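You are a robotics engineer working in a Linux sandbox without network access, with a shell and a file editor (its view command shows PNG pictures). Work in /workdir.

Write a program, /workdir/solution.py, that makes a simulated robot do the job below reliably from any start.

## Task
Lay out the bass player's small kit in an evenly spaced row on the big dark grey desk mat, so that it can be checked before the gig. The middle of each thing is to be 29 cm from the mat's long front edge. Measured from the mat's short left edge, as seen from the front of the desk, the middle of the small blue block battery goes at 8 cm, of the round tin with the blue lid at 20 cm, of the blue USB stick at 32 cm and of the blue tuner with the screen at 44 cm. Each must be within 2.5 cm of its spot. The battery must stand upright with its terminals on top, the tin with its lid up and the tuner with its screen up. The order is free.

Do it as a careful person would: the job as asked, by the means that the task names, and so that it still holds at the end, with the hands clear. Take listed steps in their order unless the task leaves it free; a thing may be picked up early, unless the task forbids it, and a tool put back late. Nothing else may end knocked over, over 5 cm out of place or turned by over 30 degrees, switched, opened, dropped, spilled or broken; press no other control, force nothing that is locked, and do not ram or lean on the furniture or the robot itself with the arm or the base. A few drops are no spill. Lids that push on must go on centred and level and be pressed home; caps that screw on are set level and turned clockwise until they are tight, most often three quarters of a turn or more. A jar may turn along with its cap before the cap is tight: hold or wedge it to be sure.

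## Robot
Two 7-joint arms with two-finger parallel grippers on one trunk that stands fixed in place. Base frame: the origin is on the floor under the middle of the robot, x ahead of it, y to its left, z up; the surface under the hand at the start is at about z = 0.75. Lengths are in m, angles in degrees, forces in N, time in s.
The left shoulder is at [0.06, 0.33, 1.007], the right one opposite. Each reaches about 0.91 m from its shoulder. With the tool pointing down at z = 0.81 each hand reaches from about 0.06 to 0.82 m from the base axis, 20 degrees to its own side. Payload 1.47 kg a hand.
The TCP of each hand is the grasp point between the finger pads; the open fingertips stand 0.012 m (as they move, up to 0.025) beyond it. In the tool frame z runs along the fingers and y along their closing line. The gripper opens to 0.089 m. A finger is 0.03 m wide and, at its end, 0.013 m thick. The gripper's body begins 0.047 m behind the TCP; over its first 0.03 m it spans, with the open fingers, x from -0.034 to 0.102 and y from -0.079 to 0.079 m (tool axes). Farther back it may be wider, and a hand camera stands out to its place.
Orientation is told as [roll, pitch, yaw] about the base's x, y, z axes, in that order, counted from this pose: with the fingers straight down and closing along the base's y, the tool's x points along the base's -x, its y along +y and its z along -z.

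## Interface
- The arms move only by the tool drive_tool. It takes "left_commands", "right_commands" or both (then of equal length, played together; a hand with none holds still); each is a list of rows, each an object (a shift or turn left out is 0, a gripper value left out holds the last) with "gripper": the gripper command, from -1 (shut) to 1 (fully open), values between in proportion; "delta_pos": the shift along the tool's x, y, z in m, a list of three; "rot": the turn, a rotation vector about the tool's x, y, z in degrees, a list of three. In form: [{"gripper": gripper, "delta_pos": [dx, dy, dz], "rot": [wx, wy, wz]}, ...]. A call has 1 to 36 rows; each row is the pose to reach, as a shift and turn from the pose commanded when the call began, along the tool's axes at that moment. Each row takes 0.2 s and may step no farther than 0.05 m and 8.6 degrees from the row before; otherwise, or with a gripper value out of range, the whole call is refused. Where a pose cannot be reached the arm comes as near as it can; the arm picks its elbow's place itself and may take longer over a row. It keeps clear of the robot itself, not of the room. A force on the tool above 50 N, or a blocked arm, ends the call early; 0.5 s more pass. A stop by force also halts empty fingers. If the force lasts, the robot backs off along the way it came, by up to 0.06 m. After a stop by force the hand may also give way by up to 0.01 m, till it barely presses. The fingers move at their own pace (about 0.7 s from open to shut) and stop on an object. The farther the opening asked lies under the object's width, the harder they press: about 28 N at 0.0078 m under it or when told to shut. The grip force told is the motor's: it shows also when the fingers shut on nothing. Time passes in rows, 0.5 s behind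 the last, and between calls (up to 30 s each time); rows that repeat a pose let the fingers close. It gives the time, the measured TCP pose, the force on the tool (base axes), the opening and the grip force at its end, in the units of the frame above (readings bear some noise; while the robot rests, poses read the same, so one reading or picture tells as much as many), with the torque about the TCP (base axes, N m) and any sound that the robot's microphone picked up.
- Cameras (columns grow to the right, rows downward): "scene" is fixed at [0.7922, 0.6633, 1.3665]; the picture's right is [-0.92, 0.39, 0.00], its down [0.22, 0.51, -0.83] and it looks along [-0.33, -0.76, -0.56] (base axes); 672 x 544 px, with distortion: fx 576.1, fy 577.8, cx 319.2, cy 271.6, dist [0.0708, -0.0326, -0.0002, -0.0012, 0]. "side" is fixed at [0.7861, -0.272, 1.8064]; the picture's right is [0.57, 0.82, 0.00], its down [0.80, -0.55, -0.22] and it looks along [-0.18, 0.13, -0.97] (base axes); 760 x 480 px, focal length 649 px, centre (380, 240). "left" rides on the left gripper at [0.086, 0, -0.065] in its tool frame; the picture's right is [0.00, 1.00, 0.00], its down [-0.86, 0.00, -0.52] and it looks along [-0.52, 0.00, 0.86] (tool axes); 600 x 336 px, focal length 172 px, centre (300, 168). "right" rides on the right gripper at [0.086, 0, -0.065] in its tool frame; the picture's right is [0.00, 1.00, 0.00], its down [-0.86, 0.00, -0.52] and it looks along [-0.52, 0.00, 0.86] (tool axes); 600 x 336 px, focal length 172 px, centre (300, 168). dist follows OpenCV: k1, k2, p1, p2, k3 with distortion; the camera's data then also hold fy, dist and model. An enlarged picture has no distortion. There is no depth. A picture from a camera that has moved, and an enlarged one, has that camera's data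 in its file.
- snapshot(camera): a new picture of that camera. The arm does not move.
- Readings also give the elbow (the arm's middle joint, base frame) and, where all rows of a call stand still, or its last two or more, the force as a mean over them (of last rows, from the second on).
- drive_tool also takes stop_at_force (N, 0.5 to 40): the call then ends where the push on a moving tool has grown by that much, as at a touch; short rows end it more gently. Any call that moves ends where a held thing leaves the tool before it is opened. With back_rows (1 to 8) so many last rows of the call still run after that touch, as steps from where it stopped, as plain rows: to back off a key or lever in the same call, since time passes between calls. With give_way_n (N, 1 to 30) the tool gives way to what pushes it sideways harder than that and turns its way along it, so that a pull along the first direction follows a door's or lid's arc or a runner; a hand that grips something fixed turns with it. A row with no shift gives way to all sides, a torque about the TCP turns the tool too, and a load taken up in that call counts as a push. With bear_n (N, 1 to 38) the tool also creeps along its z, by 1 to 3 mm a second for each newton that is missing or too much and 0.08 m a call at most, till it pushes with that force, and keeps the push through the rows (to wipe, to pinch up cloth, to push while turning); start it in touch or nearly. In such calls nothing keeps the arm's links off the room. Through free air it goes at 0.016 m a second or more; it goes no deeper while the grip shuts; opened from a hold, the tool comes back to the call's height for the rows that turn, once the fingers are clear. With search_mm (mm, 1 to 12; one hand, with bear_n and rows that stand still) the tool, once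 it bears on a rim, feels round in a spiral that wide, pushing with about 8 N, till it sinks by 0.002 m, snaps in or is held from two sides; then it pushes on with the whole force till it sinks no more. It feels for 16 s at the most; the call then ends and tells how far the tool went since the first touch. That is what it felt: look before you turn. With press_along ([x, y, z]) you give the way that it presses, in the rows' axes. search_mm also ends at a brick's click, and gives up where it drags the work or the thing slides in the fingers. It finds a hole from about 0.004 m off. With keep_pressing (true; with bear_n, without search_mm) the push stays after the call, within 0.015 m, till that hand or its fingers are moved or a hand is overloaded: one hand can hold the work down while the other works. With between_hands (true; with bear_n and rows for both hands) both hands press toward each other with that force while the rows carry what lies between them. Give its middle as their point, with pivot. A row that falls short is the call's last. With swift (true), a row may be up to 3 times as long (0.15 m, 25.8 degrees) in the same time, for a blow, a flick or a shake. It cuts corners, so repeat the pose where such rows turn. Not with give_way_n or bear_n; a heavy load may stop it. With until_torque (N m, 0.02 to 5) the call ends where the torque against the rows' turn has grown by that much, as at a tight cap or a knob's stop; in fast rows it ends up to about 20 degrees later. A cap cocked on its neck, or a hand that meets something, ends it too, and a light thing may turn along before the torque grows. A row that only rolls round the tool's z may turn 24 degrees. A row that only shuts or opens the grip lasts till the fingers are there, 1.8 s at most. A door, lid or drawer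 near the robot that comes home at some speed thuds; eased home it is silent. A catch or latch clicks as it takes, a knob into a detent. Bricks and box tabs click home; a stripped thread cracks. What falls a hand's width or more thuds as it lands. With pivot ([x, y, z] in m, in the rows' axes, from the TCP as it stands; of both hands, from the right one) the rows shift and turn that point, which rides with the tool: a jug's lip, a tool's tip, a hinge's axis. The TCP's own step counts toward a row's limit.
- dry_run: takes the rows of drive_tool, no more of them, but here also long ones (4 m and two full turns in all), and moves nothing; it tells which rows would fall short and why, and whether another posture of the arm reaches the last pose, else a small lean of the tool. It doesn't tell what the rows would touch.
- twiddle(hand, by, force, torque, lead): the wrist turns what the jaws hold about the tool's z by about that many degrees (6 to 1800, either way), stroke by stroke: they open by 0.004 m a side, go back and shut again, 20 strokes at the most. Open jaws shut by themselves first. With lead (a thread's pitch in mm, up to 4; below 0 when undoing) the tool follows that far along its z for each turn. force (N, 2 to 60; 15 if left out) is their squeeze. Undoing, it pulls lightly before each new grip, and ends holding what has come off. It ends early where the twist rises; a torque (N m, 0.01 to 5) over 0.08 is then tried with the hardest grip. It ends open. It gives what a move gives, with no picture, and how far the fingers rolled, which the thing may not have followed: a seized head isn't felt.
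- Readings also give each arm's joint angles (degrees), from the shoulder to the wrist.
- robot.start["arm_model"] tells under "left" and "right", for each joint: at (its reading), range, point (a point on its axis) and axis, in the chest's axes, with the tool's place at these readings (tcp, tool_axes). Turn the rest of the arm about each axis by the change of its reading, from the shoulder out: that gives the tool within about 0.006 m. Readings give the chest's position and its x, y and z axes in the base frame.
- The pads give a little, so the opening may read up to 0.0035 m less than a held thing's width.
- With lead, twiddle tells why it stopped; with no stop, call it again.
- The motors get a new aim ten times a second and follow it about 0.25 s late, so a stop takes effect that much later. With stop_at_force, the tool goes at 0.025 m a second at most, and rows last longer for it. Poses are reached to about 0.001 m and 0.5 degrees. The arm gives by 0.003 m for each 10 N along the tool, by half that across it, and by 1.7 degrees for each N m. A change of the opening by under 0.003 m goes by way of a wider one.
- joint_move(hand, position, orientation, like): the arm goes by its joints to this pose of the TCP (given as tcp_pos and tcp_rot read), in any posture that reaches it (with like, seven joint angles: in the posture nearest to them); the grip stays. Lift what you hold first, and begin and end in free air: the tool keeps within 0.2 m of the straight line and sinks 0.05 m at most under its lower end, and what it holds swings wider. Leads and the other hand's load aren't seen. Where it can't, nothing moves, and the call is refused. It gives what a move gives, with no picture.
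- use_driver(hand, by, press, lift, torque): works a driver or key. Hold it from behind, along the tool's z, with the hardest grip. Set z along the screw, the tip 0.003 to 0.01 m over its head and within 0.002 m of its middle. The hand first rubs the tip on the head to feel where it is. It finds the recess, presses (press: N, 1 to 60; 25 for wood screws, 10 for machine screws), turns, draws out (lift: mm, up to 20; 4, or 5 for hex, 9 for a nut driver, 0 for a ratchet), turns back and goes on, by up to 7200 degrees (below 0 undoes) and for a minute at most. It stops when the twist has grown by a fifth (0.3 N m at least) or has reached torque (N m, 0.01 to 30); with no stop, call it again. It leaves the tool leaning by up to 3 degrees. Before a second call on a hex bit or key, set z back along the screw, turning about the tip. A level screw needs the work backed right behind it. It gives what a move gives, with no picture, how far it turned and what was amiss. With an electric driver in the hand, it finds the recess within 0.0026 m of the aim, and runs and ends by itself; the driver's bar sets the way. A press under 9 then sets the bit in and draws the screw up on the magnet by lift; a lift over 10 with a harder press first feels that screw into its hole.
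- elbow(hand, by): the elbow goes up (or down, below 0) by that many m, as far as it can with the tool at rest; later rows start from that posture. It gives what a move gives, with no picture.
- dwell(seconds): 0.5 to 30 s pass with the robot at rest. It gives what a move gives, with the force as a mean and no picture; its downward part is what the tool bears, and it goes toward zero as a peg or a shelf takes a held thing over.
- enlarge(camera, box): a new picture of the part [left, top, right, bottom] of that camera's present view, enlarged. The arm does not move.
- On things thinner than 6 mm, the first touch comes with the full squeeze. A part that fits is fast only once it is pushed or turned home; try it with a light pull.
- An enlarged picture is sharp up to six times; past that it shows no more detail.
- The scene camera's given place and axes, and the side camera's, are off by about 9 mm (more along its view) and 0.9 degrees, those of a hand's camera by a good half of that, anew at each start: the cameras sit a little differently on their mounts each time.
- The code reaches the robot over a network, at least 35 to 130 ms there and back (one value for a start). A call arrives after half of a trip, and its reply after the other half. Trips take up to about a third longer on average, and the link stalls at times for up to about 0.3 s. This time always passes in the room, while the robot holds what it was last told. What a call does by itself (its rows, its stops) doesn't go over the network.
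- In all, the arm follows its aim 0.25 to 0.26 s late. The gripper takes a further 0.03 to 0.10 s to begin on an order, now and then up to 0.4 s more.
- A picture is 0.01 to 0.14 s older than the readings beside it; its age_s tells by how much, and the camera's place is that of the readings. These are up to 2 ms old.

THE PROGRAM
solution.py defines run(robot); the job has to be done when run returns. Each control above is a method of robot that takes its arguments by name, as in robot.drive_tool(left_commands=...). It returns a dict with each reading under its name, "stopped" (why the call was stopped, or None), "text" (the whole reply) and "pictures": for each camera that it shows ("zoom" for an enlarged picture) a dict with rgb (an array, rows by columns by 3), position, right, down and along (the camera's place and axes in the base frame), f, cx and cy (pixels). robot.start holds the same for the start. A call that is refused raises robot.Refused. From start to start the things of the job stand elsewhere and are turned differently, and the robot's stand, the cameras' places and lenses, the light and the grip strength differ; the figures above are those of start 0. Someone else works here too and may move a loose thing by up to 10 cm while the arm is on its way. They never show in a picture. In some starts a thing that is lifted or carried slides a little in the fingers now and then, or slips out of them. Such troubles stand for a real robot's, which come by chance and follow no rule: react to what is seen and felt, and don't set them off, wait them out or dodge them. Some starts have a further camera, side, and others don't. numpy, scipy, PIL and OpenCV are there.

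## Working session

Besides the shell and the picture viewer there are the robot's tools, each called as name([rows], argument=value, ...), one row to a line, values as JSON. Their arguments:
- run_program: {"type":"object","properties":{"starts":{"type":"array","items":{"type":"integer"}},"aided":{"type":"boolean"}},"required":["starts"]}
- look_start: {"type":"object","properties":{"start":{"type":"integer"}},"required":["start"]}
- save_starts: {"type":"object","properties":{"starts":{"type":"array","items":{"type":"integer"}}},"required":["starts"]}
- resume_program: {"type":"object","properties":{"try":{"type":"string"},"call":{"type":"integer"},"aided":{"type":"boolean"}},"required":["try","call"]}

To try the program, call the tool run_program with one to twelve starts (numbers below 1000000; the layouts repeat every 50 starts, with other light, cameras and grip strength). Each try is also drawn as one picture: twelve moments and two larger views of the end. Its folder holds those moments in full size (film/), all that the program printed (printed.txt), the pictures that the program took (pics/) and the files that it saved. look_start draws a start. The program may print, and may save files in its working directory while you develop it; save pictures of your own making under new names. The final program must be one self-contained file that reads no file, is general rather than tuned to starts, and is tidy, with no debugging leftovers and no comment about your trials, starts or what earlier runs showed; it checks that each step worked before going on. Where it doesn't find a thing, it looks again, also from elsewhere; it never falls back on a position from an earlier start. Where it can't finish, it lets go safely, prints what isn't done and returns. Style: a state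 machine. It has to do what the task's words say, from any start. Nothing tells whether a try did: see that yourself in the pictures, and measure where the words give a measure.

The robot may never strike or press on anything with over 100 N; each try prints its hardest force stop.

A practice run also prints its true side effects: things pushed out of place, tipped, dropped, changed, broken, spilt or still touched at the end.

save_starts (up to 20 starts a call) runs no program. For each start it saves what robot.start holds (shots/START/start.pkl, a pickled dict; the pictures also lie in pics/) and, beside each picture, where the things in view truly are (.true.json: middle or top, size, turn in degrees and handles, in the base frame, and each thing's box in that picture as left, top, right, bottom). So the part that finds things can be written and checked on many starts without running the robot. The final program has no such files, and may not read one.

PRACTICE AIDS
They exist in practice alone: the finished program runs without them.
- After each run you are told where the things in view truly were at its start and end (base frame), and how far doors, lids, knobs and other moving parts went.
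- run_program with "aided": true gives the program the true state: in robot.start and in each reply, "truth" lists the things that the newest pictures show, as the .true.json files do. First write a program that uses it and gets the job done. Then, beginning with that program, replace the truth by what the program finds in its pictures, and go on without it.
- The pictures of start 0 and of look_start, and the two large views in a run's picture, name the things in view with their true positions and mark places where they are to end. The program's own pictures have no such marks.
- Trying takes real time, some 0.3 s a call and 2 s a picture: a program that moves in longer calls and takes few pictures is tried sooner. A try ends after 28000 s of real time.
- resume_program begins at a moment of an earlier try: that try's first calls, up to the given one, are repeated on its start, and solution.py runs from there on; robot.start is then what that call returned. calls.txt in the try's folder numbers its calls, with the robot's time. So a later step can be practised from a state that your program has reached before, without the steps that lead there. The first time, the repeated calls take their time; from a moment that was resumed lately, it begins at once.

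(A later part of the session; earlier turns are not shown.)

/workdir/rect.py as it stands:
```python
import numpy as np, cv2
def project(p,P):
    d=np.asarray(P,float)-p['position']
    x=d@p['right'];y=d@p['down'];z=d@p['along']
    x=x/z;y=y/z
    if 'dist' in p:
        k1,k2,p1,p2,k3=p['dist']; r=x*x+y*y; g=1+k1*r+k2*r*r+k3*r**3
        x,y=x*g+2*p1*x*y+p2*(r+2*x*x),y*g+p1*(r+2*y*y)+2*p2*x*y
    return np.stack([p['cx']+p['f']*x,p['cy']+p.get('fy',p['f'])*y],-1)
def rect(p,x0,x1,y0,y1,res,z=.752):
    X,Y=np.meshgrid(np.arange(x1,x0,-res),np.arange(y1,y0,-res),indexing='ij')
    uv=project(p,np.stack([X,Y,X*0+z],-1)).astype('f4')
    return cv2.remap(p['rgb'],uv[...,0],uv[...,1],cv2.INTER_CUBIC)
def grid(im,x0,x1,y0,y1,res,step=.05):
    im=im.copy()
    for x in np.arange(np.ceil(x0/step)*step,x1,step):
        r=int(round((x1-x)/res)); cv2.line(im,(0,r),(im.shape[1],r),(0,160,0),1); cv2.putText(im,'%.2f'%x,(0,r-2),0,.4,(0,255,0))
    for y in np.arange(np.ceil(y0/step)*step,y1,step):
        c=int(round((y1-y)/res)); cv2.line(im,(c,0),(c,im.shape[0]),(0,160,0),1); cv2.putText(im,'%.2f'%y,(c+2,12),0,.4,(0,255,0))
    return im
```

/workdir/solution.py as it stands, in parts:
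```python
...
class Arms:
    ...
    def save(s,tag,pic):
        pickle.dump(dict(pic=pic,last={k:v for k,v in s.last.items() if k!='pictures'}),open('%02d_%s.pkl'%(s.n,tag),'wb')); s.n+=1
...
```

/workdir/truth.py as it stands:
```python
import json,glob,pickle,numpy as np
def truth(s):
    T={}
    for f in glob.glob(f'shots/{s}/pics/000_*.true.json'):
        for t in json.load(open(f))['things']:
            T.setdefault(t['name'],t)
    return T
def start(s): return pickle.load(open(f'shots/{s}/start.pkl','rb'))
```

View /workdir/v/a.png

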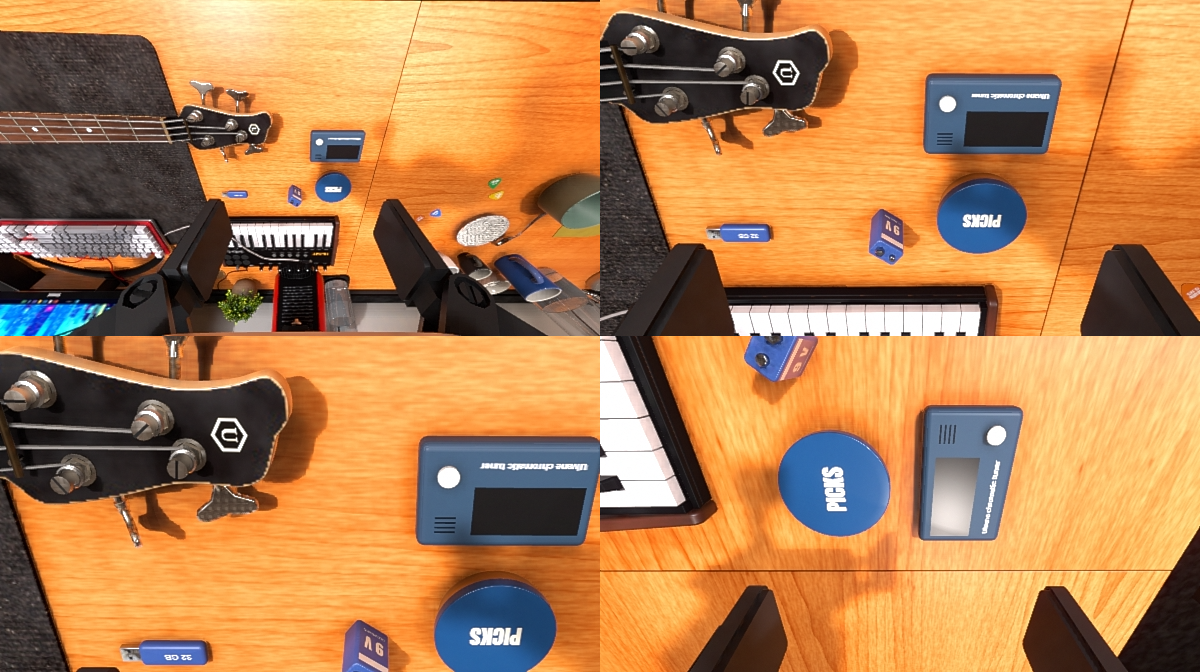

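```bash
cd /workdir; python3 -c "
from truth import *
for s in [2,4,10,13,28,3,7,16,22]:
    S=start(s); print(s,S['left_joint angles'],S['right_joint angles'])
"
cat > dev/base.py <<'E'
import numpy as np, pickle
from scipy.spatial.transform import Rotation as Rot
R0=np.diag([-1.,1,-1])
SH={'left':np.array([.06,.33,1.007]),'right':np.array([.06,-.33,1.007])}
def ori(yaw,lean=0): return Rot.from_euler('yz',[lean,yaw],degrees=True).as_matrix()@R0
def tip(g): return .0253-.056+np.sqrt(.056**2-((g-.017)/2)**2)
def azim(h,p): d=np.asarray(p)-SH[h]; return np.degrees(np.arctan2(d[1],d[0]))
def unwrap(h,p,yaw): a=azim(h,p); return a+(yaw-a)%360
def slack(h,p,yaw,lean):
    z=ori(yaw,lean)[:,2]; d=np.asarray(p)-.247*z-SH[h]; a=d@z
    return .648-np.hypot(a,np.sqrt(d@d-a*a)-.076)
LOG=open('log.txt','w')
def log(*a): print(*a,file=LOG,flush=True)
class Arm:
    n=0
    def __init__(s,robot,h):
        s.r=robot; s.h=h; s.read(robot.start,1); s.yaw=0; s.lean=0
        j7=s.last[h+'_joint angles'][6]; g=azim(h,s.p)+180+(j7 if h=='left' else -j7)
        s.yaw=360*round(g/360)
    def read(s,L,k):
        s.last=L; h=s.h; p=np.array(L[h+'_tcp_pos']); R=Rot.from_euler('xyz',L[h+'_tcp_rot'],degrees=True).as_matrix()@R0
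        s.gap=L[h+'_finger_gap']; s.mp=p; s.mR=R
        if k==1: s.p,s.R=p,R
        else: s.p=s.p+k*(p-s.p); s.R=s.R@Rot.from_rotvec(k*Rot.from_matrix(s.R.T@R).as_rotvec()).as_matrix()
    def go(s,p=None,yaw=None,lean=None,gap=None,step=.04,hold=1,tag='',**k):
        p=s.p if p is None else np.array(p,float); yaw=s.yaw if yaw is None else unwrap(s.h,p,yaw); lean=s.lean if lean is None else lean
        n=int(max(1,np.ceil(np.linalg.norm(p-s.p)/step),np.ceil(np.hypot(yaw-s.yaw,lean-s.lean)/7.5)))
        W=[(s.p+(p-s.p)*t,s.yaw+(yaw-s.yaw)*t,s.lean+(lean-s.lean)*t) for t in np.arange(1,n+1)/n]
        while W:
            m=22 if abs(yaw-s.yaw)>160 else 30
            C,W=W[:m],W[m:]
            rows=[dict(delta_pos=(s.R.T@(q-s.p)).tolist(),rot=Rot.from_matrix(s.R.T@ori(y,l)).as_rotvec(degrees=True).tolist()) for q,y,l in C]
            if gap is not None:
                for r in rows: r['gripper']=float(np.clip(gap/.089*2-1,-1,1))
            if not W: rows+=[rows[-1]]*hold
            L=s.r.drive_tool(**{s.h+'_commands':rows},**k)
            if L['stopped']:
                s.read(L,1); y=np.degrees(np.arctan2(-s.R[0,1],s.R[1,1])); s.yaw=y+360*round(((s.yaw+C[-1][1])/2-y)/360); s.lean=np.degrees(np.arcsin(s.R[2,0])); break
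            s.p,s.yaw,s.lean=C[-1]; s.R=ori(s.yaw,s.lean); s.read(L,.3)
        h=s.h
        extra=[l for l in L['text'].split('\n') if not l.startswith(('left_','right_','chest','clock','left joints','right joints','stopped'))]
        log(tag,h,L['clock'],np.round(p,3),round(yaw),lean,'err',np.round((s.mp-p)*1e3,1),'F',L[h+'_contact_force'],'gap',s.gap,L[h+'_grip_force'],np.round(L[h+'_joint angles']).astype(int),(L['stopped'] or '')[:150],extra or '')
        return L['stopped']
    def pic(s,tag,zoom=None,at=None,cam=None):
        cam=cam or s.h
        if zoom is None: r=s.r.snapshot(camera=cam); p=r['pictures'][cam]
        else:
            c=s.p+s.R@[.086,0,-.065]; d=s.R.T@(np.array(at)-c); z=d@[-.518,0,.856]
            u,v=300+171.7*d[1]/z,168+171.7*(d@[-.856,0,-.518])/z; w,hh=300/zoom,168/zoom
            u=np.clip(u,w,600-w); v=np.clip(v,hh,336-hh)
            r=s.r.enlarge(camera=cam,box=[int(u-w),int(v-hh),int(u+w),int(v+hh)]); p=r['pictures']['zoom']
        pickle.dump(dict(pic=p,hand=s.h,p=s.mp,R=s.mR,gap=s.gap,truth=r.get('truth')),open('%02d_%s_%s.pkl'%(Arm.n,tag,s.h),'wb')); Arm.n+=1
        t=r.get('truth'); t=t['things'] if isinstance(t,dict) else t
        return {x['name']:x for x in t or []}
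E
cat dev/base.py - > solution.py <<'E'
W={'chromatic tuner':.064,'usb stick':.018,'pick tin':.077,'block battery':.018}
def run(robot):
    L,R=Arm(robot,'left'),Arm(robot,'right')
    t=robot.start['truth']; t=t['things'] if isinstance(t,dict) else t
    T={x['name']:x for x in t}
    def park(a): a.go([a.p[0],a.p[1],max(a.p[2],.95)]); a.go([.36,.5 if a is L else -.5,1.03],90 if a is L else -90,0,tag='park')
    park(R)
    for p,y,l in [([.48,.22,1.0],40,0),([.55,.2,.98],90,15),([.5,.12,.98],170,0),([.5,0,1.0],250,-15),([.5,-.05,1.0],20,10)]:
        L.go(p,y,l,tag='cal'); T.update(L.pic('cal'))
    park(L)
    for p,y,l in [([.48,-.3,1.0],-40,0),([.55,-.25,.98],-90,15),([.5,-.12,.98],-170,0),([.5,0,1.0],-250,-15),([.5,.05,1.0],-20,10)]:
        R.go(p,y,l,tag='cal'); T.update(R.pic('cal'))
    park(R)
    m=np.array(T['desk mat']['top']); goal={n:np.array([m[0]+.006,m[1]+.202-.12*i,.755]) for i,n in enumerate(['block battery','pick tin','usb stick','chromatic tuner'])}
    relay=goal['block battery']+[-.015,0,0]
    def plan(a,n,dest):
        c=np.array(T[n]['centre']); best=None
        ys=[90,270] if n=='pick tin' else [T[n]['yaw']+k for k in ((0,90,180,270) if n=='block battery' else (0,180))]
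        for y in ys:
            for y2 in ((90,270) if n!='block battery' else range(0,360,30)):
                for l in range(0,31,5):
                    ok=all(slack(a.h,[q[0],q[1],.78],yy,l)>.012 and 35<(yy-azim(a.h,q))%360<325 for q,yy in((c,y),(dest,y2)))
                    cost=l+abs(unwrap(a.h,c,y)-unwrap(a.h,dest,y2))*.02+abs(unwrap(a.h,c,y)-a.yaw)*.01
                    if ok and(best is None or cost<best[0]): best=(cost,y,y2,l)
        return best
    def move(a,n,dest):
        for k in range(4):
            b=plan(a,n,dest); c=np.array(T[n]['centre'])
            if b is None: print('noplan',n,a.h,T[n]); return
            _,y,y2,l=b
            a.go([*a.p[:2],max(a.p[2],.9)]); q=c-.05*ori(y)[:,0]; q[2]=.91
            while slack(a.h,q,y,0)<.012: q[:2]-=.01*(q-SH[a.h])[:2]
            a.go(q,y,0,gap=.089,tag='look'); T.update(a.pic('look',2,c))
            if np.linalg.norm(np.array(T[n]['centre'])-c)>.015: print(n,'moved',c,T[n]['centre'],T[n]['yaw'],a.last['clock']); continue
            if T[n]['tilt']>10: print('tilted',T[n]); return
            c=np.array(T[n]['centre']); z0=T[n]['foot_top_z'][0]; w=W[n]
            if n=='block battery' and round((y-T[n]['yaw'])/90)%2: w=.026
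            op=min(.089,w+(.009 if n=='chromatic tuner' else .02)); Rg=ori(y,l)
            clear={'block battery':.008,'usb stick':.0015}.get(n,.003)
            z=z0+clear+tip(w)*np.cos(np.radians(l))+.015*np.sin(np.radians(l))
            g=np.array([c[0],c[1],z]); g[:2]-=Rg[:2,2]*tip(w)*.7
            a.go(g+[0,0,T[n]['size'][2]+.02],y,l,gap=op,tag='hover'); T.update(a.pic('hover',1.5,c))
            if np.linalg.norm(np.array(T[n]['centre'])-c)>.004: print(n,'moved late',c,T[n]['centre'],T[n]['yaw'],a.last['clock']); continue
            if a.go(g,stop_at_force=4,step=.02,tag='down'): print('bump',n); a.go(g+[0,0,.1]); T.update(a.pic('bump')); continue
            a.go(gap=max(0,w-.012),hold=3,tag='close')
            up=.08 if a is L and n in('chromatic tuner','pick tin') else .04
            d=Rot.from_euler('z',y2-y,degrees=True).apply(g-[c[0],c[1],z0]); e=dest+d
            st=a.go(g+[0,0,up],step=.02,tag='lift')
            if not st: T.update(a.pic('held',1.5,a.p)); log('held',T[n])
            st=st or a.go([e[0],e[1],a.p[2]],y2,l,step=.025,tag='carry')
            if not st: T.update(a.pic('held',1.5,a.p)); log('held',T[n])
            st=st or a.go(e+[0,0,.012],step=.02,tag='lower')
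            if st:
                print('lost',n,a.h,a.last['clock'],a.p.round(3),st[:100]); a.go(a.p+[0,0,.1],gap=.089); T.update(a.pic('lost')); print(T[n]); continue
            a.go(e-[0,0,.006],stop_at_force=3,step=.004,tag='touch'); a.go(gap=op,hold=3,tag='open'); a.go(a.p+[0,0,.07],step=.025)
            q=dest-.05*ori(y2)[:,0]; q[2]=.91
            while slack(a.h,q,y2,0)<.012: q[:2]-=.01*(q-SH[a.h])[:2]
            a.go(q,y2,0,gap=.089); T.update(a.pic('after',2,dest)); log('after',T[n])
            err=np.array(T[n]['centre'])[:2]-dest[:2]
            if np.abs(err).max()>.004 or T[n]['tilt']>2: print('off',n,err.round(3),T[n]['tilt'])
            return
    for n in ['usb stick','chromatic tuner','pick tin']:
        move(L,n,relay); park(L); move(R,n,goal[n]); park(R)
    move(L,'block battery',goal['block battery']); park(L)
    R.go([.5,goal['usb stick'][1]+.06,1.0],-40,0); R.pic('end'); park(R)
E
```

```text
2 [-25.8, 8.1, -14.6, 87.6, 2.0, 84.6, 139.5] [91.4, -43.5, -55.2, 115.6, -34.5, 92.4, -136.4]
4 [-27.1, 7.6, -13.7, 98.9, 1.9, 73.7, 138.9] [95.3, -43.3, -56.6, 116.0, -34.9, 91.1, -133.3]
10 [-53.4, -15.4, 8.1, 120.6, 2.2, 74.7, 133.8] [83.4, -17.6, -50.4, 117.7, -14.0, 74.2, -141.8]
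13 [-19.4, -15.9, -25.8, 127.0, -7.4, 67.6, 138.5] [82.9, -28.2, -48.7, 118.8, -21.1, 81.2, -138.9]
28 [-102.2, -26.5, 87.2, 103.7, 27.1, 78.9, 159.0] [41.4, -7.4, -12.2, 116.7, -1.7, 70.5, -150.2]
3 [36.2, -24.3, -15.4, 120.2, -6.3, 83.4, -157.1] [-64.1, 32.2, 88.8, 104.6, -33.1, 77.0, -147.1]
7 [38.8, -15.8, -14.7, 126.0, -4.2, 69.4, -153.9] [59.4, -25.8, -21.7, 120.5, -9.3, 83.8, -139.3]
16 [39.8, -13.9, -13.9, 119.1, -3.4, 74.5, -152.8] [58.8, -27.4, -21.6, 121.7, -9.8, 84.1, -139.5]
22 [-27.1, 7.6, -14.3, 92.0, 1.9, 80.6, 138.4] [85.3, -17.6, -73.2, 117.7, -18.1, 68.5, -160.2]
```

run_program(starts=[0,4], aided=true)

```text
start 0: the program ran to its end; ended at 247 s after 182 calls; force stops 0; side effects: string g was pressed out of turn; picture: runs/004_start0/film.png
truly, at the start (base frame, m): block battery middle [0.618, 0.188, 0.774], turned -127.0 degrees; desk mat top [0.61, -0.3, 0.755], turned -90.0 degrees; pick tin middle [0.6, 0.27, 0.76], turned -90.0 degrees; usb stick middle [0.63, 0.05, 0.754], turned -90.0 degrees; chromatic tuner middle [0.508, 0.268, 0.758], turned -90.0 degrees; a tuning key middle [0.419, 0.101, 0.773], turned to -0.0 degrees (shut 0.0, open 540.0); d tuning key middle [0.506, 0.112, 0.773], turned to 0.0 degrees (shut 0.0, open 540.0); tuner power button middle [0.494, 0.234, 0.77], slid to -0.0 (shut 0.0, open 0.002); e tuning key middle [0.408, 0.049, 0.773], turned to -0.0 degrees (shut 0.0, open 540.0); g tuning key middle [0.519, 0.057, 0.773], turned to 0.0 degrees (shut 0.0, open 540.0); g string middle [0.479, -0.439, 0.81], slid to 0.0 (shut 0.0, open 0.002); d string middle [0.465, -0.44, 0.81], slid to 0.0 (shut 0.0, open 0.002); a string middle [0.451, -0.441, 0.81], slid to -0.0 (shut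 0.0, open 0.002); e string middle [0.436, -0.442, 0.81], slid to -0.0 (shut 0.0, open 0.002); space bar middle [0.719, -0.304, 0.782], slid to -0.0 (shut 0.0, open 0.004); ribbed desk mat middle [0.572, -0.421, 0.752], turned -91.0 degrees
truly, at the end (base frame, m): block battery middle [0.614, -0.098, 0.779], turned -120.0 degrees; desk mat top [0.61, -0.3, 0.755], turned -90.0 degrees; pick tin middle [0.616, -0.221, 0.765], turned -90.0 degrees; usb stick middle [0.615, -0.338, 0.759], turned -90.0 degrees; chromatic tuner middle [0.617, -0.459, 0.763], turned -90.0 degrees; e string middle [0.436, -0.442, 0.81], slid to -0.0 (shut 0.0, open 0.002); a string middle [0.451, -0.441, 0.81], slid to -0.0 (shut 0.0, open 0.002); d string middle [0.465, -0.44, 0.81], slid to -0.0 (shut 0.0, open 0.002); g string middle [0.479, -0.439, 0.81], slid to 0.0 (shut 0.0, open 0.002); bass guitar middle [0.459, -0.399, 0.783], turned -91.0 degrees; tuner power button middle [0.603, -0.493, 0.775], slid to -0.0 (shut 0.0, open 0.002); ribbed desk mat middle [0.572, -0.422, 0.752], turned -91.0 degrees; guitar pick middle [0.367, -0.796, 0.798], turned -160.0 degrees; pick middle [0.601, 0.636, 0.751], turned 112.0 degrees; neck pickup knob middle [0.558, -0.772, 0.805], turned to 300.0 degrees (shut 0.0, open 300.0); pick middle [0.635, 0.659, 0.751], turned 9.0 degrees
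truly, parts that move: a tuning key turns from 0 (shut) to 540 (open) degrees: -0 at the start, -0 to -0 on the way, 0 at the end; d tuning key turns from 0 (shut) to 540 (open) degrees: 0 at the start, 0 to 0 on the way, -0 at the end; tuner power button slides from 0 (shut) to 2 (open) mm: -0 at the start, -0 to -0 on the way, -0 at the end; e tuning key turns from 0 (shut) to 540 (open) degrees: -0 at the start, -0 to -0 on the way, 0 at the end; g tuning key turns from 0 (shut) to 540 (open) degrees: 0 at the start, 0 to 0 on the way, -0 at the end; g string slides from 0 (shut) to 2 (open) mm: 0 at the start, 0 to 0 on the way, 0 at the end; d string slides from 0 (shut) to 2 (open) mm: 0 at the start, 0 to 0 on the way, -0 at the end; a string slides from 0 (shut) to 2 (open) mm: -0 at the start, -0 to -0 on the way, -0 at the end
lost usb stick left 61.1 [0.628 0.046 0.818] stopped in row 2 (left hand): the held thing left the tool; the commanded pose is now the measured o
{'name': 'usb stick', 'centre': [0.63, 0.048, 0.754], 'size': [0.058, 0.018, 0.009], 'yaw': -95.0, 'tilt': 0, 'foot_top_z': [0.75, 0.759]}
chromatic tuner moved late [ 0.6   -0.098  0.763] [0.546, -0.086, 0.763] -87.0 140.9

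start 4: the program ran to its end; ended at 140 s after 89 calls; force stops 0; side effects: bass was pushed out of place; picture: runs/004_start4/film.png
truly, at the start (base frame, m): block battery middle [0.715, 0.203, 0.774], turned -23.0 degrees; desk mat top [0.71, -0.3, 0.755], turned -90.0 degrees; pick tin middle [0.7, 0.27, 0.76], turned -90.0 degrees; usb stick middle [0.73, 0.05, 0.754], turned -90.0 degrees; chromatic tuner middle [0.572, 0.26, 0.758], turned -90.0 degrees; e string middle [0.536, -0.442, 0.81], slid to -0.0 (shut 0.0, open 0.002); a string middle [0.551, -0.441, 0.81], slid to -0.0 (shut 0.0, open 0.002); d string middle [0.565, -0.44, 0.81], slid to 0.0 (shut 0.0, open 0.002); g string middle [0.579, -0.439, 0.81], slid to 0.0 (shut 0.0, open 0.002); pick middle [0.701, 0.635, 0.751], turned 112.0 degrees; pick middle [0.735, 0.658, 0.751], turned 9.0 degrees; slop bowl middle [0.72, 0.805, 0.779], turned -90.0 degrees; e tuning key middle [0.508, 0.049, 0.773], turned to -0.0 degrees (shut 0.0, open 540.0); ribbed desk mat middle [0.672, -0.422, 0.752], turned -91.0 degrees; g tuning key middle [0.619, 0.057, 0.773], turned to 0.0 degrees (shut 0.0, open 540.0); pick middle [0.796, 0.546, 0.75], turned 147.0 degrees
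truly, at the end (base frame, m): block battery middle [0.718, -0.099, 0.779], turned -30.0 degrees; desk mat top [0.71, -0.3, 0.755], turned -90.0 degrees; pick tin middle [0.697, 0.273, 0.76], turned -90.0 degrees; usb stick middle [0.73, 0.05, 0.754], turned -90.0 degrees; chromatic tuner middle [0.717, -0.45, 0.763], turned -90.0 degrees; e tuning key middle [0.617, -0.584, 0.768], turned to -0.0 degrees (shut 0.0, open 540.0); a tuning key middle [0.641, -0.536, 0.768], turned to -0.0 degrees (shut 0.0, open 540.0); ribbed desk mat middle [0.672, -0.422, 0.752], turned -91.0 degrees; tuner power button middle [0.703, -0.484, 0.775], slid to -0.0 (shut 0.0, open 0.002)
truly, parts that move: e string slides from 0 (shut) to 2 (open) mm: -0 at the start, -0 to -0 on the way, -0 at the end; a string slides from 0 (shut) to 2 (open) mm: -0 at the start, -0 to -0 on the way, -0 at the end; d string slides from 0 (shut) to 2 (open) mm: 0 at the start, 0 to 0 on the way, 0 at the end; g string slides from 0 (shut) to 2 (open) mm: 0 at the start, 0 to 0 on the way, 0 at the end; e tuning key turns from 0 (shut) to 540 (open) degrees: -0 at the start, -0 to -0 on the way, -0 at the end; g tuning key turns from 0 (shut) to 540 (open) degrees: 0 at the start, -38.6 to 0 on the way, -38.6 at the end; tuner power button slides from 0 (shut) to 2 (open) mm: -0 at the start, -0 to -0 on the way, -0 at the end; a tuning key turns from 0 (shut) to 540 (open) degrees: -0 at the start, -0 to -0 on the way, -0 at the end
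noplan usb stick left {'name': 'usb stick', 'centre': [0.73, 0.05, 0.754], 'size': [0.058, 0.018, 0.009], 'yaw': -90.0, 'tilt': 0, 'foot_top_z': [0.75, 0.759]}
noplan usb stick right {'name': 'usb stick', 'centre': [0.73, 0.05, 0.754], 'size': [0.058, 0.018, 0.009], 'yaw': -90.0, 'tilt': 0, 'foot_top_z': [0.75, 0.759]}
noplan chromatic tuner left {'name': 'chromatic tuner', 'centre': [0.572, 0.26, 0.758], 'size': [0.1, 0.064, 0.017], 'yaw': -90.0, 'tilt': 0, 'foot_top_z': [0.75, 0.767]}
off chromatic tuner [0.001 0.008] 0
noplan pick tin left {'name': 'pick tin', 'centre': [0.7, 0.27, 0.76], 'size': [0.07, 0.07, 0.02], 'yaw': -90.0, 'tilt': 0, 'foot_top_z': [0.75, 0.77]}
noplan pick tin right {'name': 'pick tin', 'centre': [0.7, 0.27, 0.76], 'size': [0.07, 0.07, 0.02], 'yaw': -90.0, 'tilt': 0, 'foot_top_z': [0.75, 0.77]}
bump block battery
```

```bash
cd /workdir; ls runs/004_start0 | head -70 | tr '\n' ' '; cut -c1-230 runs/004_start0/log.txt | grep -v '^held\|^after' | sed 's/stopped in row//; s/the force on the tool changed by.*/TOUCH/' | sed -n '14,30p;62,84p'; echo; cut -c1-230 runs/004_start4/log.txt | sed 's/stopped in row//; s/the force on the tool changed by.*/TOUCH/'| sed -n '22,40p'
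```

```text
00_cal_left.pkl 01_cal_left.pkl 02_cal_left.pkl 03_cal_left.pkl 04_cal_left.pkl 05_cal_right.pkl 06_cal_right.pkl 07_cal_right.pkl 08_cal_right.pkl 09_cal_right.pkl 10_look_left.pkl 11_hover_left.pkl 12_held_left.pkl 13_lost_left.pkl 14_look_left.pkl 15_hover_left.pkl 16_held_left.pkl 17_held_left.pkl 18_after_left.pkl 19_look_right.pkl 20_hover_right.pkl 21_held_right.pkl 22_held_right.pkl 23_after_right.pkl 24_look_left.pkl 25_hover_left.pkl 26_held_left.pkl 27_held_left.pkl 28_after_left.pkl 29_look_right.pkl 30_hover_right.pkl 31_look_right.pkl 32_hover_right.pkl 33_held_right.pkl 34_held_right.pkl 35_after_right.pkl 36_look_left.pkl 37_hover_left.pkl 38_held_left.pkl 39_held_left.pkl 40_after_left.pkl 41_look_right.pkl 42_hover_right.pkl 43_held_right.pkl 44_held_right.pkl 45_after_right.pkl 46_look_left.pkl 47_hover_left.pkl 48_held_left.pkl 49_held_left.pkl 50_after_left.pkl 51_end_right.pkl calls.txt film film.png log.txt pics printed.txt solution.py cal right 44.8 [0.5  0.05 1.  ] 340 10 err [ 0.1 -1.3  0.1] F [0.2, -0.7, -0.6] gap 0.0887 0.1 [  56   28  -26   76   20   85 -131]  
 right 45.8 [0.5  0.05 1.  ] 340 10.0 err [-0.6 -0.7 -0.2] F [-0.2, 0.1, -0.8] gap 0.0887 0.0 [  56   28  -26   76   20   85 -131]  
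park right 49.5 [ 0.36 -0.5   1.03] 270 0 err [ 1.2 -0.8  1.5] F [1.0, -0.2, -0.6] gap 0.0887 0.1 [ 26 -38 -43 130 -25  81 -96]  
 left 50.5 [0.36  0.5   1.029] 90 0.0 err [ 1.5 -0.2 -0.8] F [0.7, 0.6, -0.2] gap 0.0888 0.0 [  -8  -27  -17  131   -8   75 -112]  
look left 53.9 [0.63 0.1  0.91] 90 0 err [ 2.3 -1.4 -1.4] F [0.3, 0.2, -0.4] gap 0.0888 0.0 [ 16  32   8  83  -4  66 -65]  
hover left 55.3 [0.63  0.05  0.806] 90 0 err [ 1.4 -2.8  1.3] F [0.2, 0.2, 0.1] gap 0.038 0.0 [ 21  43   8  83  -6  55 -60]  
down left 57.3 [0.63  0.05  0.777] 90 0.0 err [-0.4 -0.9  1.5] F [-0.6, 0.0, 0.4] gap 0.038 0.1 [ 21  45   8  84  -7  51 -60]  
close left 59.0 [0.63  0.05  0.777] 90 0.0 err [-1.   0.6  1.6] F [-0.2, 0.3, -0.6] gap 0.0181 27.9 [ 20  45   8  84  -7  51 -60]  
lift left 60.2 [0.63  0.05  0.817] 90 0.0 err [-1.2 -0.8  0.7] F [-1.0, -0.3, 0.1] gap 0.0062 0.1 [ 20  41   8  84  -6  56 -60]  
carry left 61.1 [ 0.601 -0.098  0.817] 90 0 err [ 27.1 144.1   0.9] F [-0.2, -2.0, 0.2] gap 0.0062 0.0 [ 20  41   8  83  -6  56 -60]  2 (left hand): the held thing left the tool; the commanded pose is now the measure
 left 62.4 [0.628 0.046 0.918] 90 0.2 err [-1.7  2.2  0.6] F [-0.3, 0.5, -0.7] gap 0.089 0.0 [ 20  35   9  77  -6  68 -60]  
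 left 63.5 [0.628 0.047 0.918] 90 0.2 err [-0.3  0.9 -0.4] F [0.0, 0.0, 0.2] gap 0.089 0.0 [ 20  35   9  77  -6  69 -60]  
look left 64.6 [0.634 0.098 0.91 ] 85 0 err [0.6 3.  1.1] F [1.1, -0.1, 0.1] gap 0.089 0.0 [ 15  32   9  83  -6  66 -70]  
hover left 66.0 [0.63  0.048 0.806] 85 0 err [-0.7  0.3  1.1] F [-0.7, 0.0, -0.1] gap 0.0375 0.0 [ 19  42  10  83  -8  55 -64]  
down left 68.2 [0.63  0.048 0.777] 85 0.0 err [-0.2  0.8 -0.2] F [0.5, -0.1, 0.1] gap 0.0375 0.1 [ 19  45   9  84  -8  52 -64]  
close left 69.9 [0.63  0.048 0.777] 85 0.0 err [ 0.9  0.6 -0.2] F [-0.4, 0.3, -0.3] gap 0.0181 28.3 [ 19  46   9  84  -8  52 -64]  
lift left 71.3 [0.63  0.048 0.817] 85 0.0 err [ 1.9  1.  -0.3] F [0.1, 0.0, 0.5] gap 0.0181 27.7 [ 19  42  10  82  -8  56 -64]  
open left 127.5 [ 0.6   -0.098  0.779] 90 0.1 err [0. 0. 0.] F [0.9, -1.4, -0.5] gap 0.0733 0.0 [ 34  57   7  61  -6  62 -49]  
 left 129.1 [ 0.6   -0.098  0.849] 90 0.1 err [-1.  -0.4  0.3] F [-0.4, 0.6, -0.3] gap 0.0733 0.1 [ 34  53   7  58  -6  70 -49]  
 left 130.2 [ 0.601 -0.048  0.91 ] 90 0 err [ 1.  -3.2  1.8] F [0.3, -0.3, 0.2] gap 0.0889 0.1 [ 31  43   8  65  -6  73 -52]  
 left 131.4 [ 0.601 -0.049  0.95 ] 90 0.0 err [ 2.3 -0.7  1.3] F [0.0, 0.0, -0.1] gap 0.0889 0.1 [ 31  43   8  59  -6  79 -52]  
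park left 135.3 [0.36 0.5  1.03] 90 0 err [2.  1.6 0.7] F [-0.9, -0.1, 0.0] gap 0.0889 0.0 [  -2  -28  -22  131  -10   76 -110]  
 right 136.3 [ 0.36  -0.5    1.031] 270 0.0 err [-0.4  0.8  1.3] F [-0.9, -0.5, 0.2] gap 0.0885 0.0 [  18  -35  -37  131  -20   79 -100]  
look right 139.4 [ 0.6   -0.148  0.91 ] 270 0 err [-4.5 -0.2 -1.7] F [0.0, 0.3, 1.4] gap 0.0885 0.0 [ 35  22 -19  99   8  60 -77]  
hover right 140.9 [ 0.6   -0.098  0.815] 270 0 err [2.  0.1 1.5] F [0.8, 0.3, -0.1] gap 0.0722 0.0 [ 38  34 -17  97  12  51 -74]  
 right 142.3 [ 0.601 -0.098  0.9  ] 270 0.0 err [-0.7  0.8  2.7] F [-0.3, -1.3, 0.2] gap 0.0722 0.0 [ 38  27 -18  93   9  61 -72]  
look right 143.5 [ 0.549 -0.136  0.91 ] 273 0 err [-1.3  1.2  3. ] F [1.0, 0.1, -0.2] gap 0.0884 0.0 [ 39  14 -18 110   5  57 -75]  
hover right 144.9 [ 0.546 -0.086  0.815] 273 0 err [ 1.6 -0.2 -0.9] F [0.4, 0.2, 0.0] gap 0.0723 0.1 [ 42  26 -17 110  10  46 -74]  
down right 147.2 [ 0.546 -0.086  0.778] 273 0.0 err [ 0.9  0.1 -1.2] F [1.2, -0.9, 0.8] gap 0.0723 0.0 [ 41  30 -15 110  12  41 -74]  
close right 148.9 [ 0.546 -0.086  0.778] 273 0.0 err [ 0.8  0.1 -0.7] F [0.4, 0.9, 0.4] gap 0.0639 27.7 [ 41  30 -15 110  12  41 -74]  
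lift right 150.3 [ 0.546 -0.086  0.818] 273 0.0 err [ 1.1 -0.1  0.5] F [0.2, 0.9, -1.7] gap 0.0639 28.0 [ 41  26 -16 110  10  46 -73]  
carry right 154.3 [ 0.616 -0.458  0.818] 270 0 err [-2.6 -0.1 -1.8] F [-0.2, 0.2, -0.7] gap 0.0639 27.8 [   8   31  -24  103   17   49 -114]  
lower right 155.5 [ 0.616 -0.458  0.79 ] 270 0.0 err [-1.3 -1.5 -0.8] F [-0.1, 0.4, 0.3] gap 0.0639 27.3 [   7   34  -23  104   18   46 -115]  
touch right 157.1 [ 0.616 -0.458  0.772] 270 0.0 err [ 1.3 -0.6  5.4] F [0.0, 0.7, 0.1] gap 0.0639 27.7 [   6   36  -22  103   18   44 -115]  5 (right hand): TOUCH
open right 158.5 [ 0.617 -0.459  0.778] 270 0.10000000000000002 err [0.2 0.5 0. ] F [0.4, 0.0, 0.0] gap 0.0733 0.0 [   6   36  -22  102   18   45 -114]  
 right 159.8 [ 0.617 -0.458  0.847] 270 0.10000000000000002 err [-0.9  0.7 -1.8] F [0.9, -0.8, 0.8] gap 0.0733 0.0 [   8   29  -24  102   14   53 -112]  
 right 161.2 [ 0.616 -0.508  0.91 ] 270 0 err [ 0.7 -1.6 -0.7] F [0.1, 0.3, 0.1] gap 0.0888 0.0 [   3   27  -25   93   12   63 -116]  
 right 162.4 [ 0.616 -0.508  0.95 ] 270 0.0 err [-0.2 -0.4  0.8] F [0.4, -0.8, -0.2] gap 0.0888 0.1 [   3   25  -25   90   11   68 -115]  
park right 164.6 [ 0.36 -0.5   1.03] 270 0 err [ 0.  -0.3  2.7] F [0.6, 0.6, -0.1] gap 0.0888 0.0 [   4  -30  -27  131  -13   77 -107]  
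 left 165.5 [0.361 0.5   1.03 ] 90 0.0 err [1.6 0.9 0.4] F [-0.6, -0.6, -0.6] gap 0.0889 0.1 [  -2  -28  -22  131  -11   76 -109]  

park left 64.2 [0.36 0.5  1.03] 90 0 err [-0.3 -0.3  0.1] F [-1.0, 0.0, -0.2] gap 0.0886 0.1 [ -30  -26    0  132    0   75 -120]  
 right 65.1 [ 0.36 -0.5   1.03] 270 0.0 err [ 0.5  0.  -0.3] F [-0.2, -0.5, 0.1] gap 0.0888 0.0 [ 29 -40 -44 130 -27  82 -93]  
look right 69.7 [0.537 0.173 0.91 ] 270 0 err [-1.   0.3 -1. ] F [-1.2, 0.0, 0.3] gap 0.0888 0.1 [ 52  54 -14  46  11  81 -48]  
hover right 71.5 [0.572 0.254 0.815] 270 25 err [-0.3  1.   1.4] F [1.0, 0.5, 0.4] gap 0.0728 0.0 [ 46  64  -2  50  25  50 -58]  
down right 73.8 [0.572 0.254 0.778] 270 25.0 err [-0.5  0.7  0.8] F [-0.1, 0.5, -0.7] gap 0.0728 0.1 [ 47  67  -4  50  28  48 -61]  
close right 75.4 [0.572 0.254 0.778] 270 25.0 err [-0.3  0.5  0.6] F [-0.1, -0.6, 0.6] gap 0.064 20.3 [ 47  67  -4  50  28  48 -61]  
lift right 76.7 [0.572 0.254 0.818] 270 25.0 err [ 0.3 -0.4 -0.1] F [0.4, 0.5, -1.9] gap 0.064 19.8 [ 46  63  -4  50  27  51 -59]  
held {'name': 'chromatic tuner', 'centre': [0.572, 0.259, 0.797], 'size': [0.1, 0.064, 0.017], 'yaw': -90.0, 'tilt': 0, 'foot_top_z': [0.789, 0.806]}
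carry right 83.5 [ 0.716 -0.464  0.818] 270 25 err [1.9 7.8 2.7] F [2.1, 8.8, 3.7] gap 0.0648 20.0 [ -15   59   -8   54   31   79 -119]  
held {'name': 'chromatic tuner', 'centre': [0.718, -0.446, 0.801], 'size': [0.1, 0.064, 0.017], 'yaw': -91.0, 'tilt': 18, 'foot_top_z': [0.776, 0.827]}
lower right 84.8 [ 0.716 -0.464  0.795] 270 25.0 err [ 1.9 10.6  1.4] F [4.0, 14.3, 2.9] gap 0.0641 20.3 [ -15   60   -7   55   32   77 -120]  
touch right 86.2 [ 0.716 -0.464  0.777] 270 25.0 err [0.6 3.4 9.7] F [0.6, 0.4, -0.6] gap 0.0641 19.9 [ -15   61   -7   54   31   76 -120]  4 (right hand): TOUCH
open right 87.6 [ 0.717 -0.461  0.786] 270 24.9 err [ 0.7  1.4 -0.6] F [0.2, 0.3, -0.3] gap 0.0723 0.1 [ -15   61   -7   54   31   76 -120]  
 right 89.2 [ 0.717 -0.46   0.856] 270 24.9 err [0.2 1.7 0.3] F [0.0, -0.3, -0.5] gap 0.0723 0.0 [ -16   57   -7   51   30   83 -117]  
 right 90.9 [ 0.716 -0.508  0.91 ] 270 0 err [0.2 0.9 0.5] F [0.0, 0.3, -0.4] gap 0.0886 0.0 [  -6   49  -17   56   13   77 -111]  
after {'name': 'chromatic tuner', 'centre': [0.717, -0.45, 0.763], 'size': [0.1, 0.064, 0.017], 'yaw': -90.0, 'tilt': 0, 'foot_top_z': [0.755, 0.772]}
 right 92.1 [ 0.716 -0.508  0.95 ] 270 0.0 err [-0.5  0.  -0.2] F [1.2, 0.1, -0.4] gap 0.0886 0.1 [  -8   49  -17   49   13   84 -110]  
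park right 94.9 [ 0.36 -0.5   1.03] 270 0 err [ 1.2  1.  -1.1] F [0.0, -0.2, 0.9] gap 0.0886 0.1 [  -2  -28  -22  132  -11   75 -109]  
 left 95.8 [0.36 0.5  1.03] 90 0.0 err [ 0.2 -0.   0.2] F [0.2, 0.8, -0.3] gap 0.0886 0.1 [ -30  -26    0  132    0   75 -119]  
```

View /workdir/runs/004_start4/film.png

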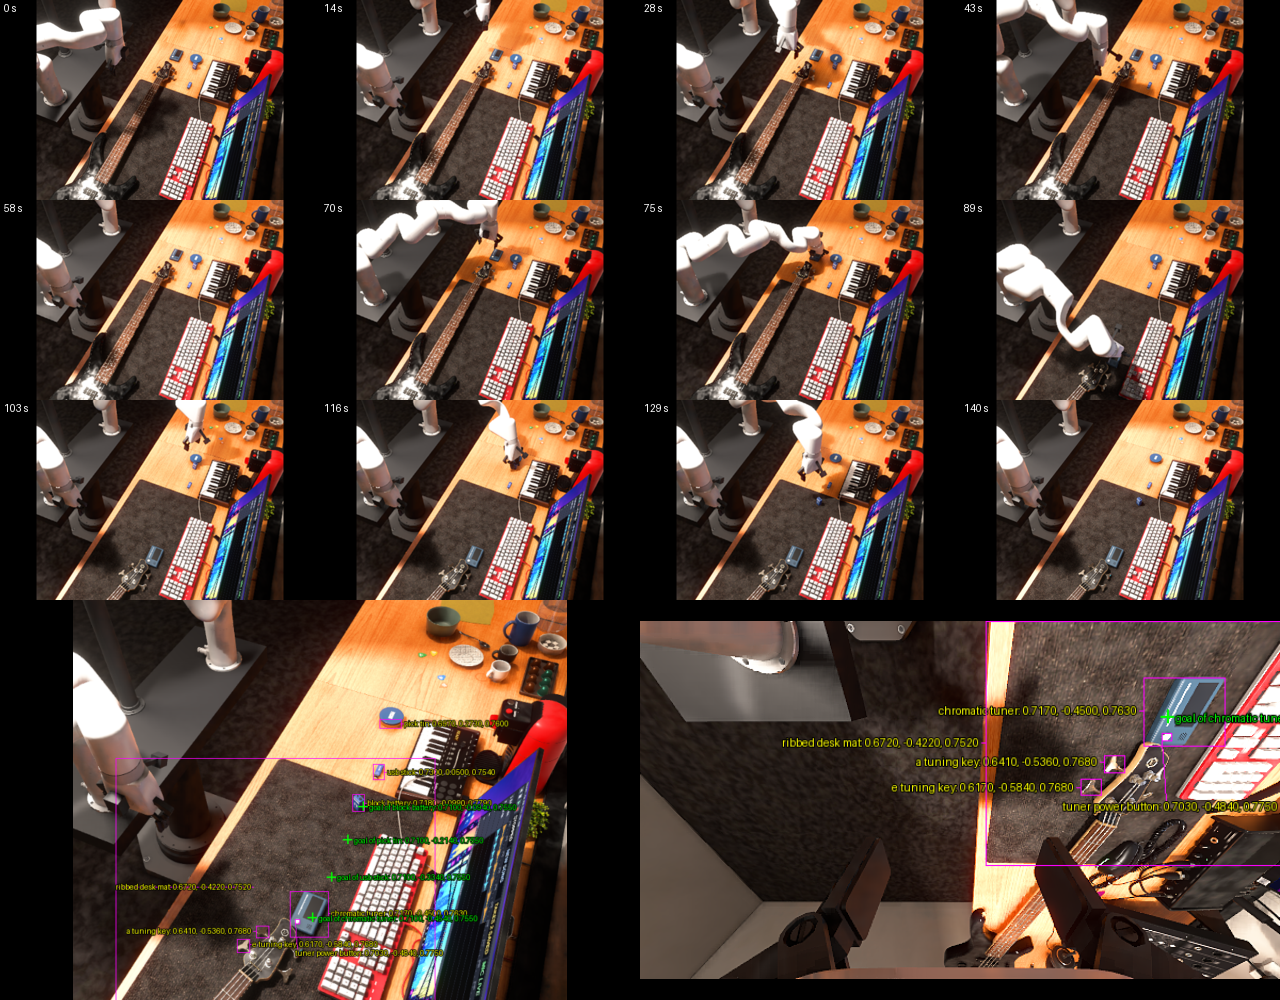

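```bash
cd /workdir; cp solution.py dev/quick.py; cat dev/base.py - > solution.py <<'E'
def run(robot):
    L=Arm(robot,'left'); sc=robot.start['pictures']['scene']
    p=np.array([.52,.40,.97]); ray=p+[0,0,.03]-sc['position']; ray/=np.linalg.norm(ray)
    yaw=np.degrees(np.arctan2(-ray[1],-ray[0])); lean=np.degrees(np.arcsin(ray[2]))
    def shot(tag,half=110):
        d=L.mp-.04*L.mR[:,2]-sc['position']; u=sc['cx']+sc['f']*(d@sc['right'])/(d@sc['along']); v=sc['cy']+sc['f']*(d@sc['down'])/(d@sc['along'])
        u=np.clip(u,half,672-half); v=np.clip(v,half,544-half)
        r=robot.enlarge(camera='scene',box=[int(u-half),int(v-half),int(u+half),int(v+half)])
        pickle.dump(dict(pic=r['pictures']['zoom'],p=L.mp,R=L.mR,gap=L.gap),open(tag+'.pkl','wb'))
    for g in [.089,.072,.03]:
        L.go(p,yaw,lean,gap=g,hold=4); shot('g%d'%(g*1000))
    L.go(p,yaw+90,0,gap=.072)
    R=Rot.from_rotvec(np.cross([0,0,-1.],[-ray[0],-ray[1],0])/np.hypot(*ray[:2])*np.radians(-lean)).as_matrix()@L.R
    w=Rot.from_matrix(L.R.T@R).as_rotvec(degrees=True)
    r=robot.drive_tool(left_commands=[dict(rot=(w*min(1,i/8)).tolist()) for i in range(1,11)]); L.read(r,1); print(r['stopped'],L.R.T@ray); shot('side',190)
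E
```

```text
(no output)
```

run_program(starts=[0])

```text
start 0: the program ran to its end; ended at 13 s after 9 calls; force stops 0; side effects: none; picture: runs/005_start0/film.png
truly, at the start (base frame, m): block battery middle [0.618, 0.188, 0.774], turned -127.0 degrees; desk mat top [0.61, -0.3, 0.755], turned -90.0 degrees; pick tin middle [0.6, 0.27, 0.76], turned -90.0 degrees; usb stick middle [0.63, 0.05, 0.754], turned -90.0 degrees; chromatic tuner middle [0.508, 0.268, 0.758], turned -90.0 degrees; a tuning key middle [0.419, 0.101, 0.773], turned to -0.0 degrees (shut 0.0, open 540.0); d tuning key middle [0.506, 0.112, 0.773], turned to 0.0 degrees (shut 0.0, open 540.0); tuner power button middle [0.494, 0.234, 0.77], slid to -0.0 (shut 0.0, open 0.002); e tuning key middle [0.408, 0.049, 0.773], turned to -0.0 degrees (shut 0.0, open 540.0); g tuning key middle [0.519, 0.057, 0.773], turned to 0.0 degrees (shut 0.0, open 540.0); g string middle [0.479, -0.439, 0.81], slid to 0.0 (shut 0.0, open 0.002); d string middle [0.465, -0.44, 0.81], slid to 0.0 (shut 0.0, open 0.002); a string middle [0.451, -0.441, 0.81], slid to -0.0 (shut 0.0, open 0.002); e string middle [0.436, -0.442, 0.81], slid to -0.0 (shut 0.0, open 0.002); space bar middle [0.719, -0.304, 0.782], slid to -0.0 (shut 0.0, open 0.004); ribbed desk mat middle [0.572, -0.421, 0.752], turned -91.0 degrees
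truly, at the end (base frame, m): block battery middle [0.618, 0.188, 0.774], turned -127.0 degrees; desk mat top [0.61, -0.3, 0.755], turned -90.0 degrees; pick tin middle [0.6, 0.27, 0.76], turned -90.0 degrees; usb stick middle [0.63, 0.05, 0.754], turned -90.0 degrees; chromatic tuner middle [0.508, 0.268, 0.758], turned -90.0 degrees; pick tin lid middle [0.6, 0.27, 0.769], turned -90.0 degrees; tuner power button middle [0.494, 0.234, 0.77], slid to -0.0 (shut 0.0, open 0.002); g string middle [0.479, -0.439, 0.81], slid to 0.0 (shut 0.0, open 0.002); d string middle [0.465, -0.44, 0.81], slid to 0.0 (shut 0.0, open 0.002); a string middle [0.451, -0.441, 0.81], slid to -0.0 (shut 0.0, open 0.002); e string middle [0.436, -0.442, 0.81], slid to -0.0 (shut 0.0, open 0.002); space bar middle [0.719, -0.304, 0.782], slid to -0.0 (shut 0.0, open 0.004); ribbed desk mat middle [0.572, -0.421, 0.752], turned -91.0 degrees; second alt key middle [0.719, -0.375, 0.782], slid to -0.0 (shut 0.0, open 0.004); n key middle [0.738, -0.321, 0.782], slid to -0.0 (shut 0.0, open 0.004); alt key middle [0.719, -0.232, 0.782], slid to -0.0 (shut 0.0, open 0.004)
truly, parts that move: a tuning key turns from 0 (shut) to 540 (open) degrees: -0 at the start, -0 to -0 on the way, -0 at the end; d tuning key turns from 0 (shut) to 540 (open) degrees: 0 at the start, 0 to 0 on the way, 0 at the end; tuner power button slides from 0 (shut) to 2 (open) mm: -0 at the start, -0 to -0 on the way, -0 at the end; e tuning key turns from 0 (shut) to 540 (open) degrees: -0 at the start, -0 to -0 on the way, -0 at the end; g tuning key turns from 0 (shut) to 540 (open) degrees: 0 at the start, 0 to 0 on the way, 0 at the end; g string slides from 0 (shut) to 2 (open) mm: 0 at the start, 0 to 0 on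 the way, 0 at the end; d string slides from 0 (shut) to 2 (open) mm: 0 at the start, 0 to 0 on the way, 0 at the end; a string slides from 0 (shut) to 2 (open) mm: -0 at the start, -0 to -0 on the way, -0 at the end
None [-5.73420467e-04  9.99999257e-01  1.07605715e-03]
```

```bash
cd /workdir; cat > /tmp/h.py <<'E'
import sys; sys.path.insert(0,'/workdir')
from rect import *; import pickle
from PIL import Image
ims=[]
for n,ax,a0,a1,z0 in [('g89',1,-.1,.1,-.11),('g72',1,-.1,.1,-.11),('g30',1,-.1,.1,-.11),('side',0,-.08,.12,-.11)]:
    d=pickle.load(open(f'runs/005_start0/{n}.pkl','rb')); res=.00025
    A,Z=np.meshgrid(np.arange(a0,a1,res),np.arange(z0,.04,res))
    P=d['p']+A[...,None]*d['R'][:,ax]+Z[...,None]*d['R'][:,2]
    uv=project(d['pic'],P).astype('f4'); im=cv2.remap(d['pic']['rgb'],uv[...,0],uv[...,1],cv2.INTER_CUBIC); im=(255*(im/255.)**.6).astype('u1')
    for a in np.arange(a0,a1,.01): c=int(round((a-a0)/res)); cv2.line(im,(c,0),(c,999),(0,120,255),1); cv2.putText(im,'%d'%round(a*1e3),(c+2,12),0,.4,(0,255,0))
    for z in np.arange(z0,.04,.01): r=int(round((z-z0)/res)); cv2.line(im,(0,r),(999,r),(0,120,255),1); cv2.putText(im,'%d'%round(z*1e3),(0,r-2),0,.4,(0,255,0))
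    ims.append(im[:600,:800])
Image.fromarray(np.vstack([np.hstack(ims[:2]),np.hstack(ims[2:])])).save('v/a.png')
E
python3 /tmp/h.py
```

```text
(no output)
```

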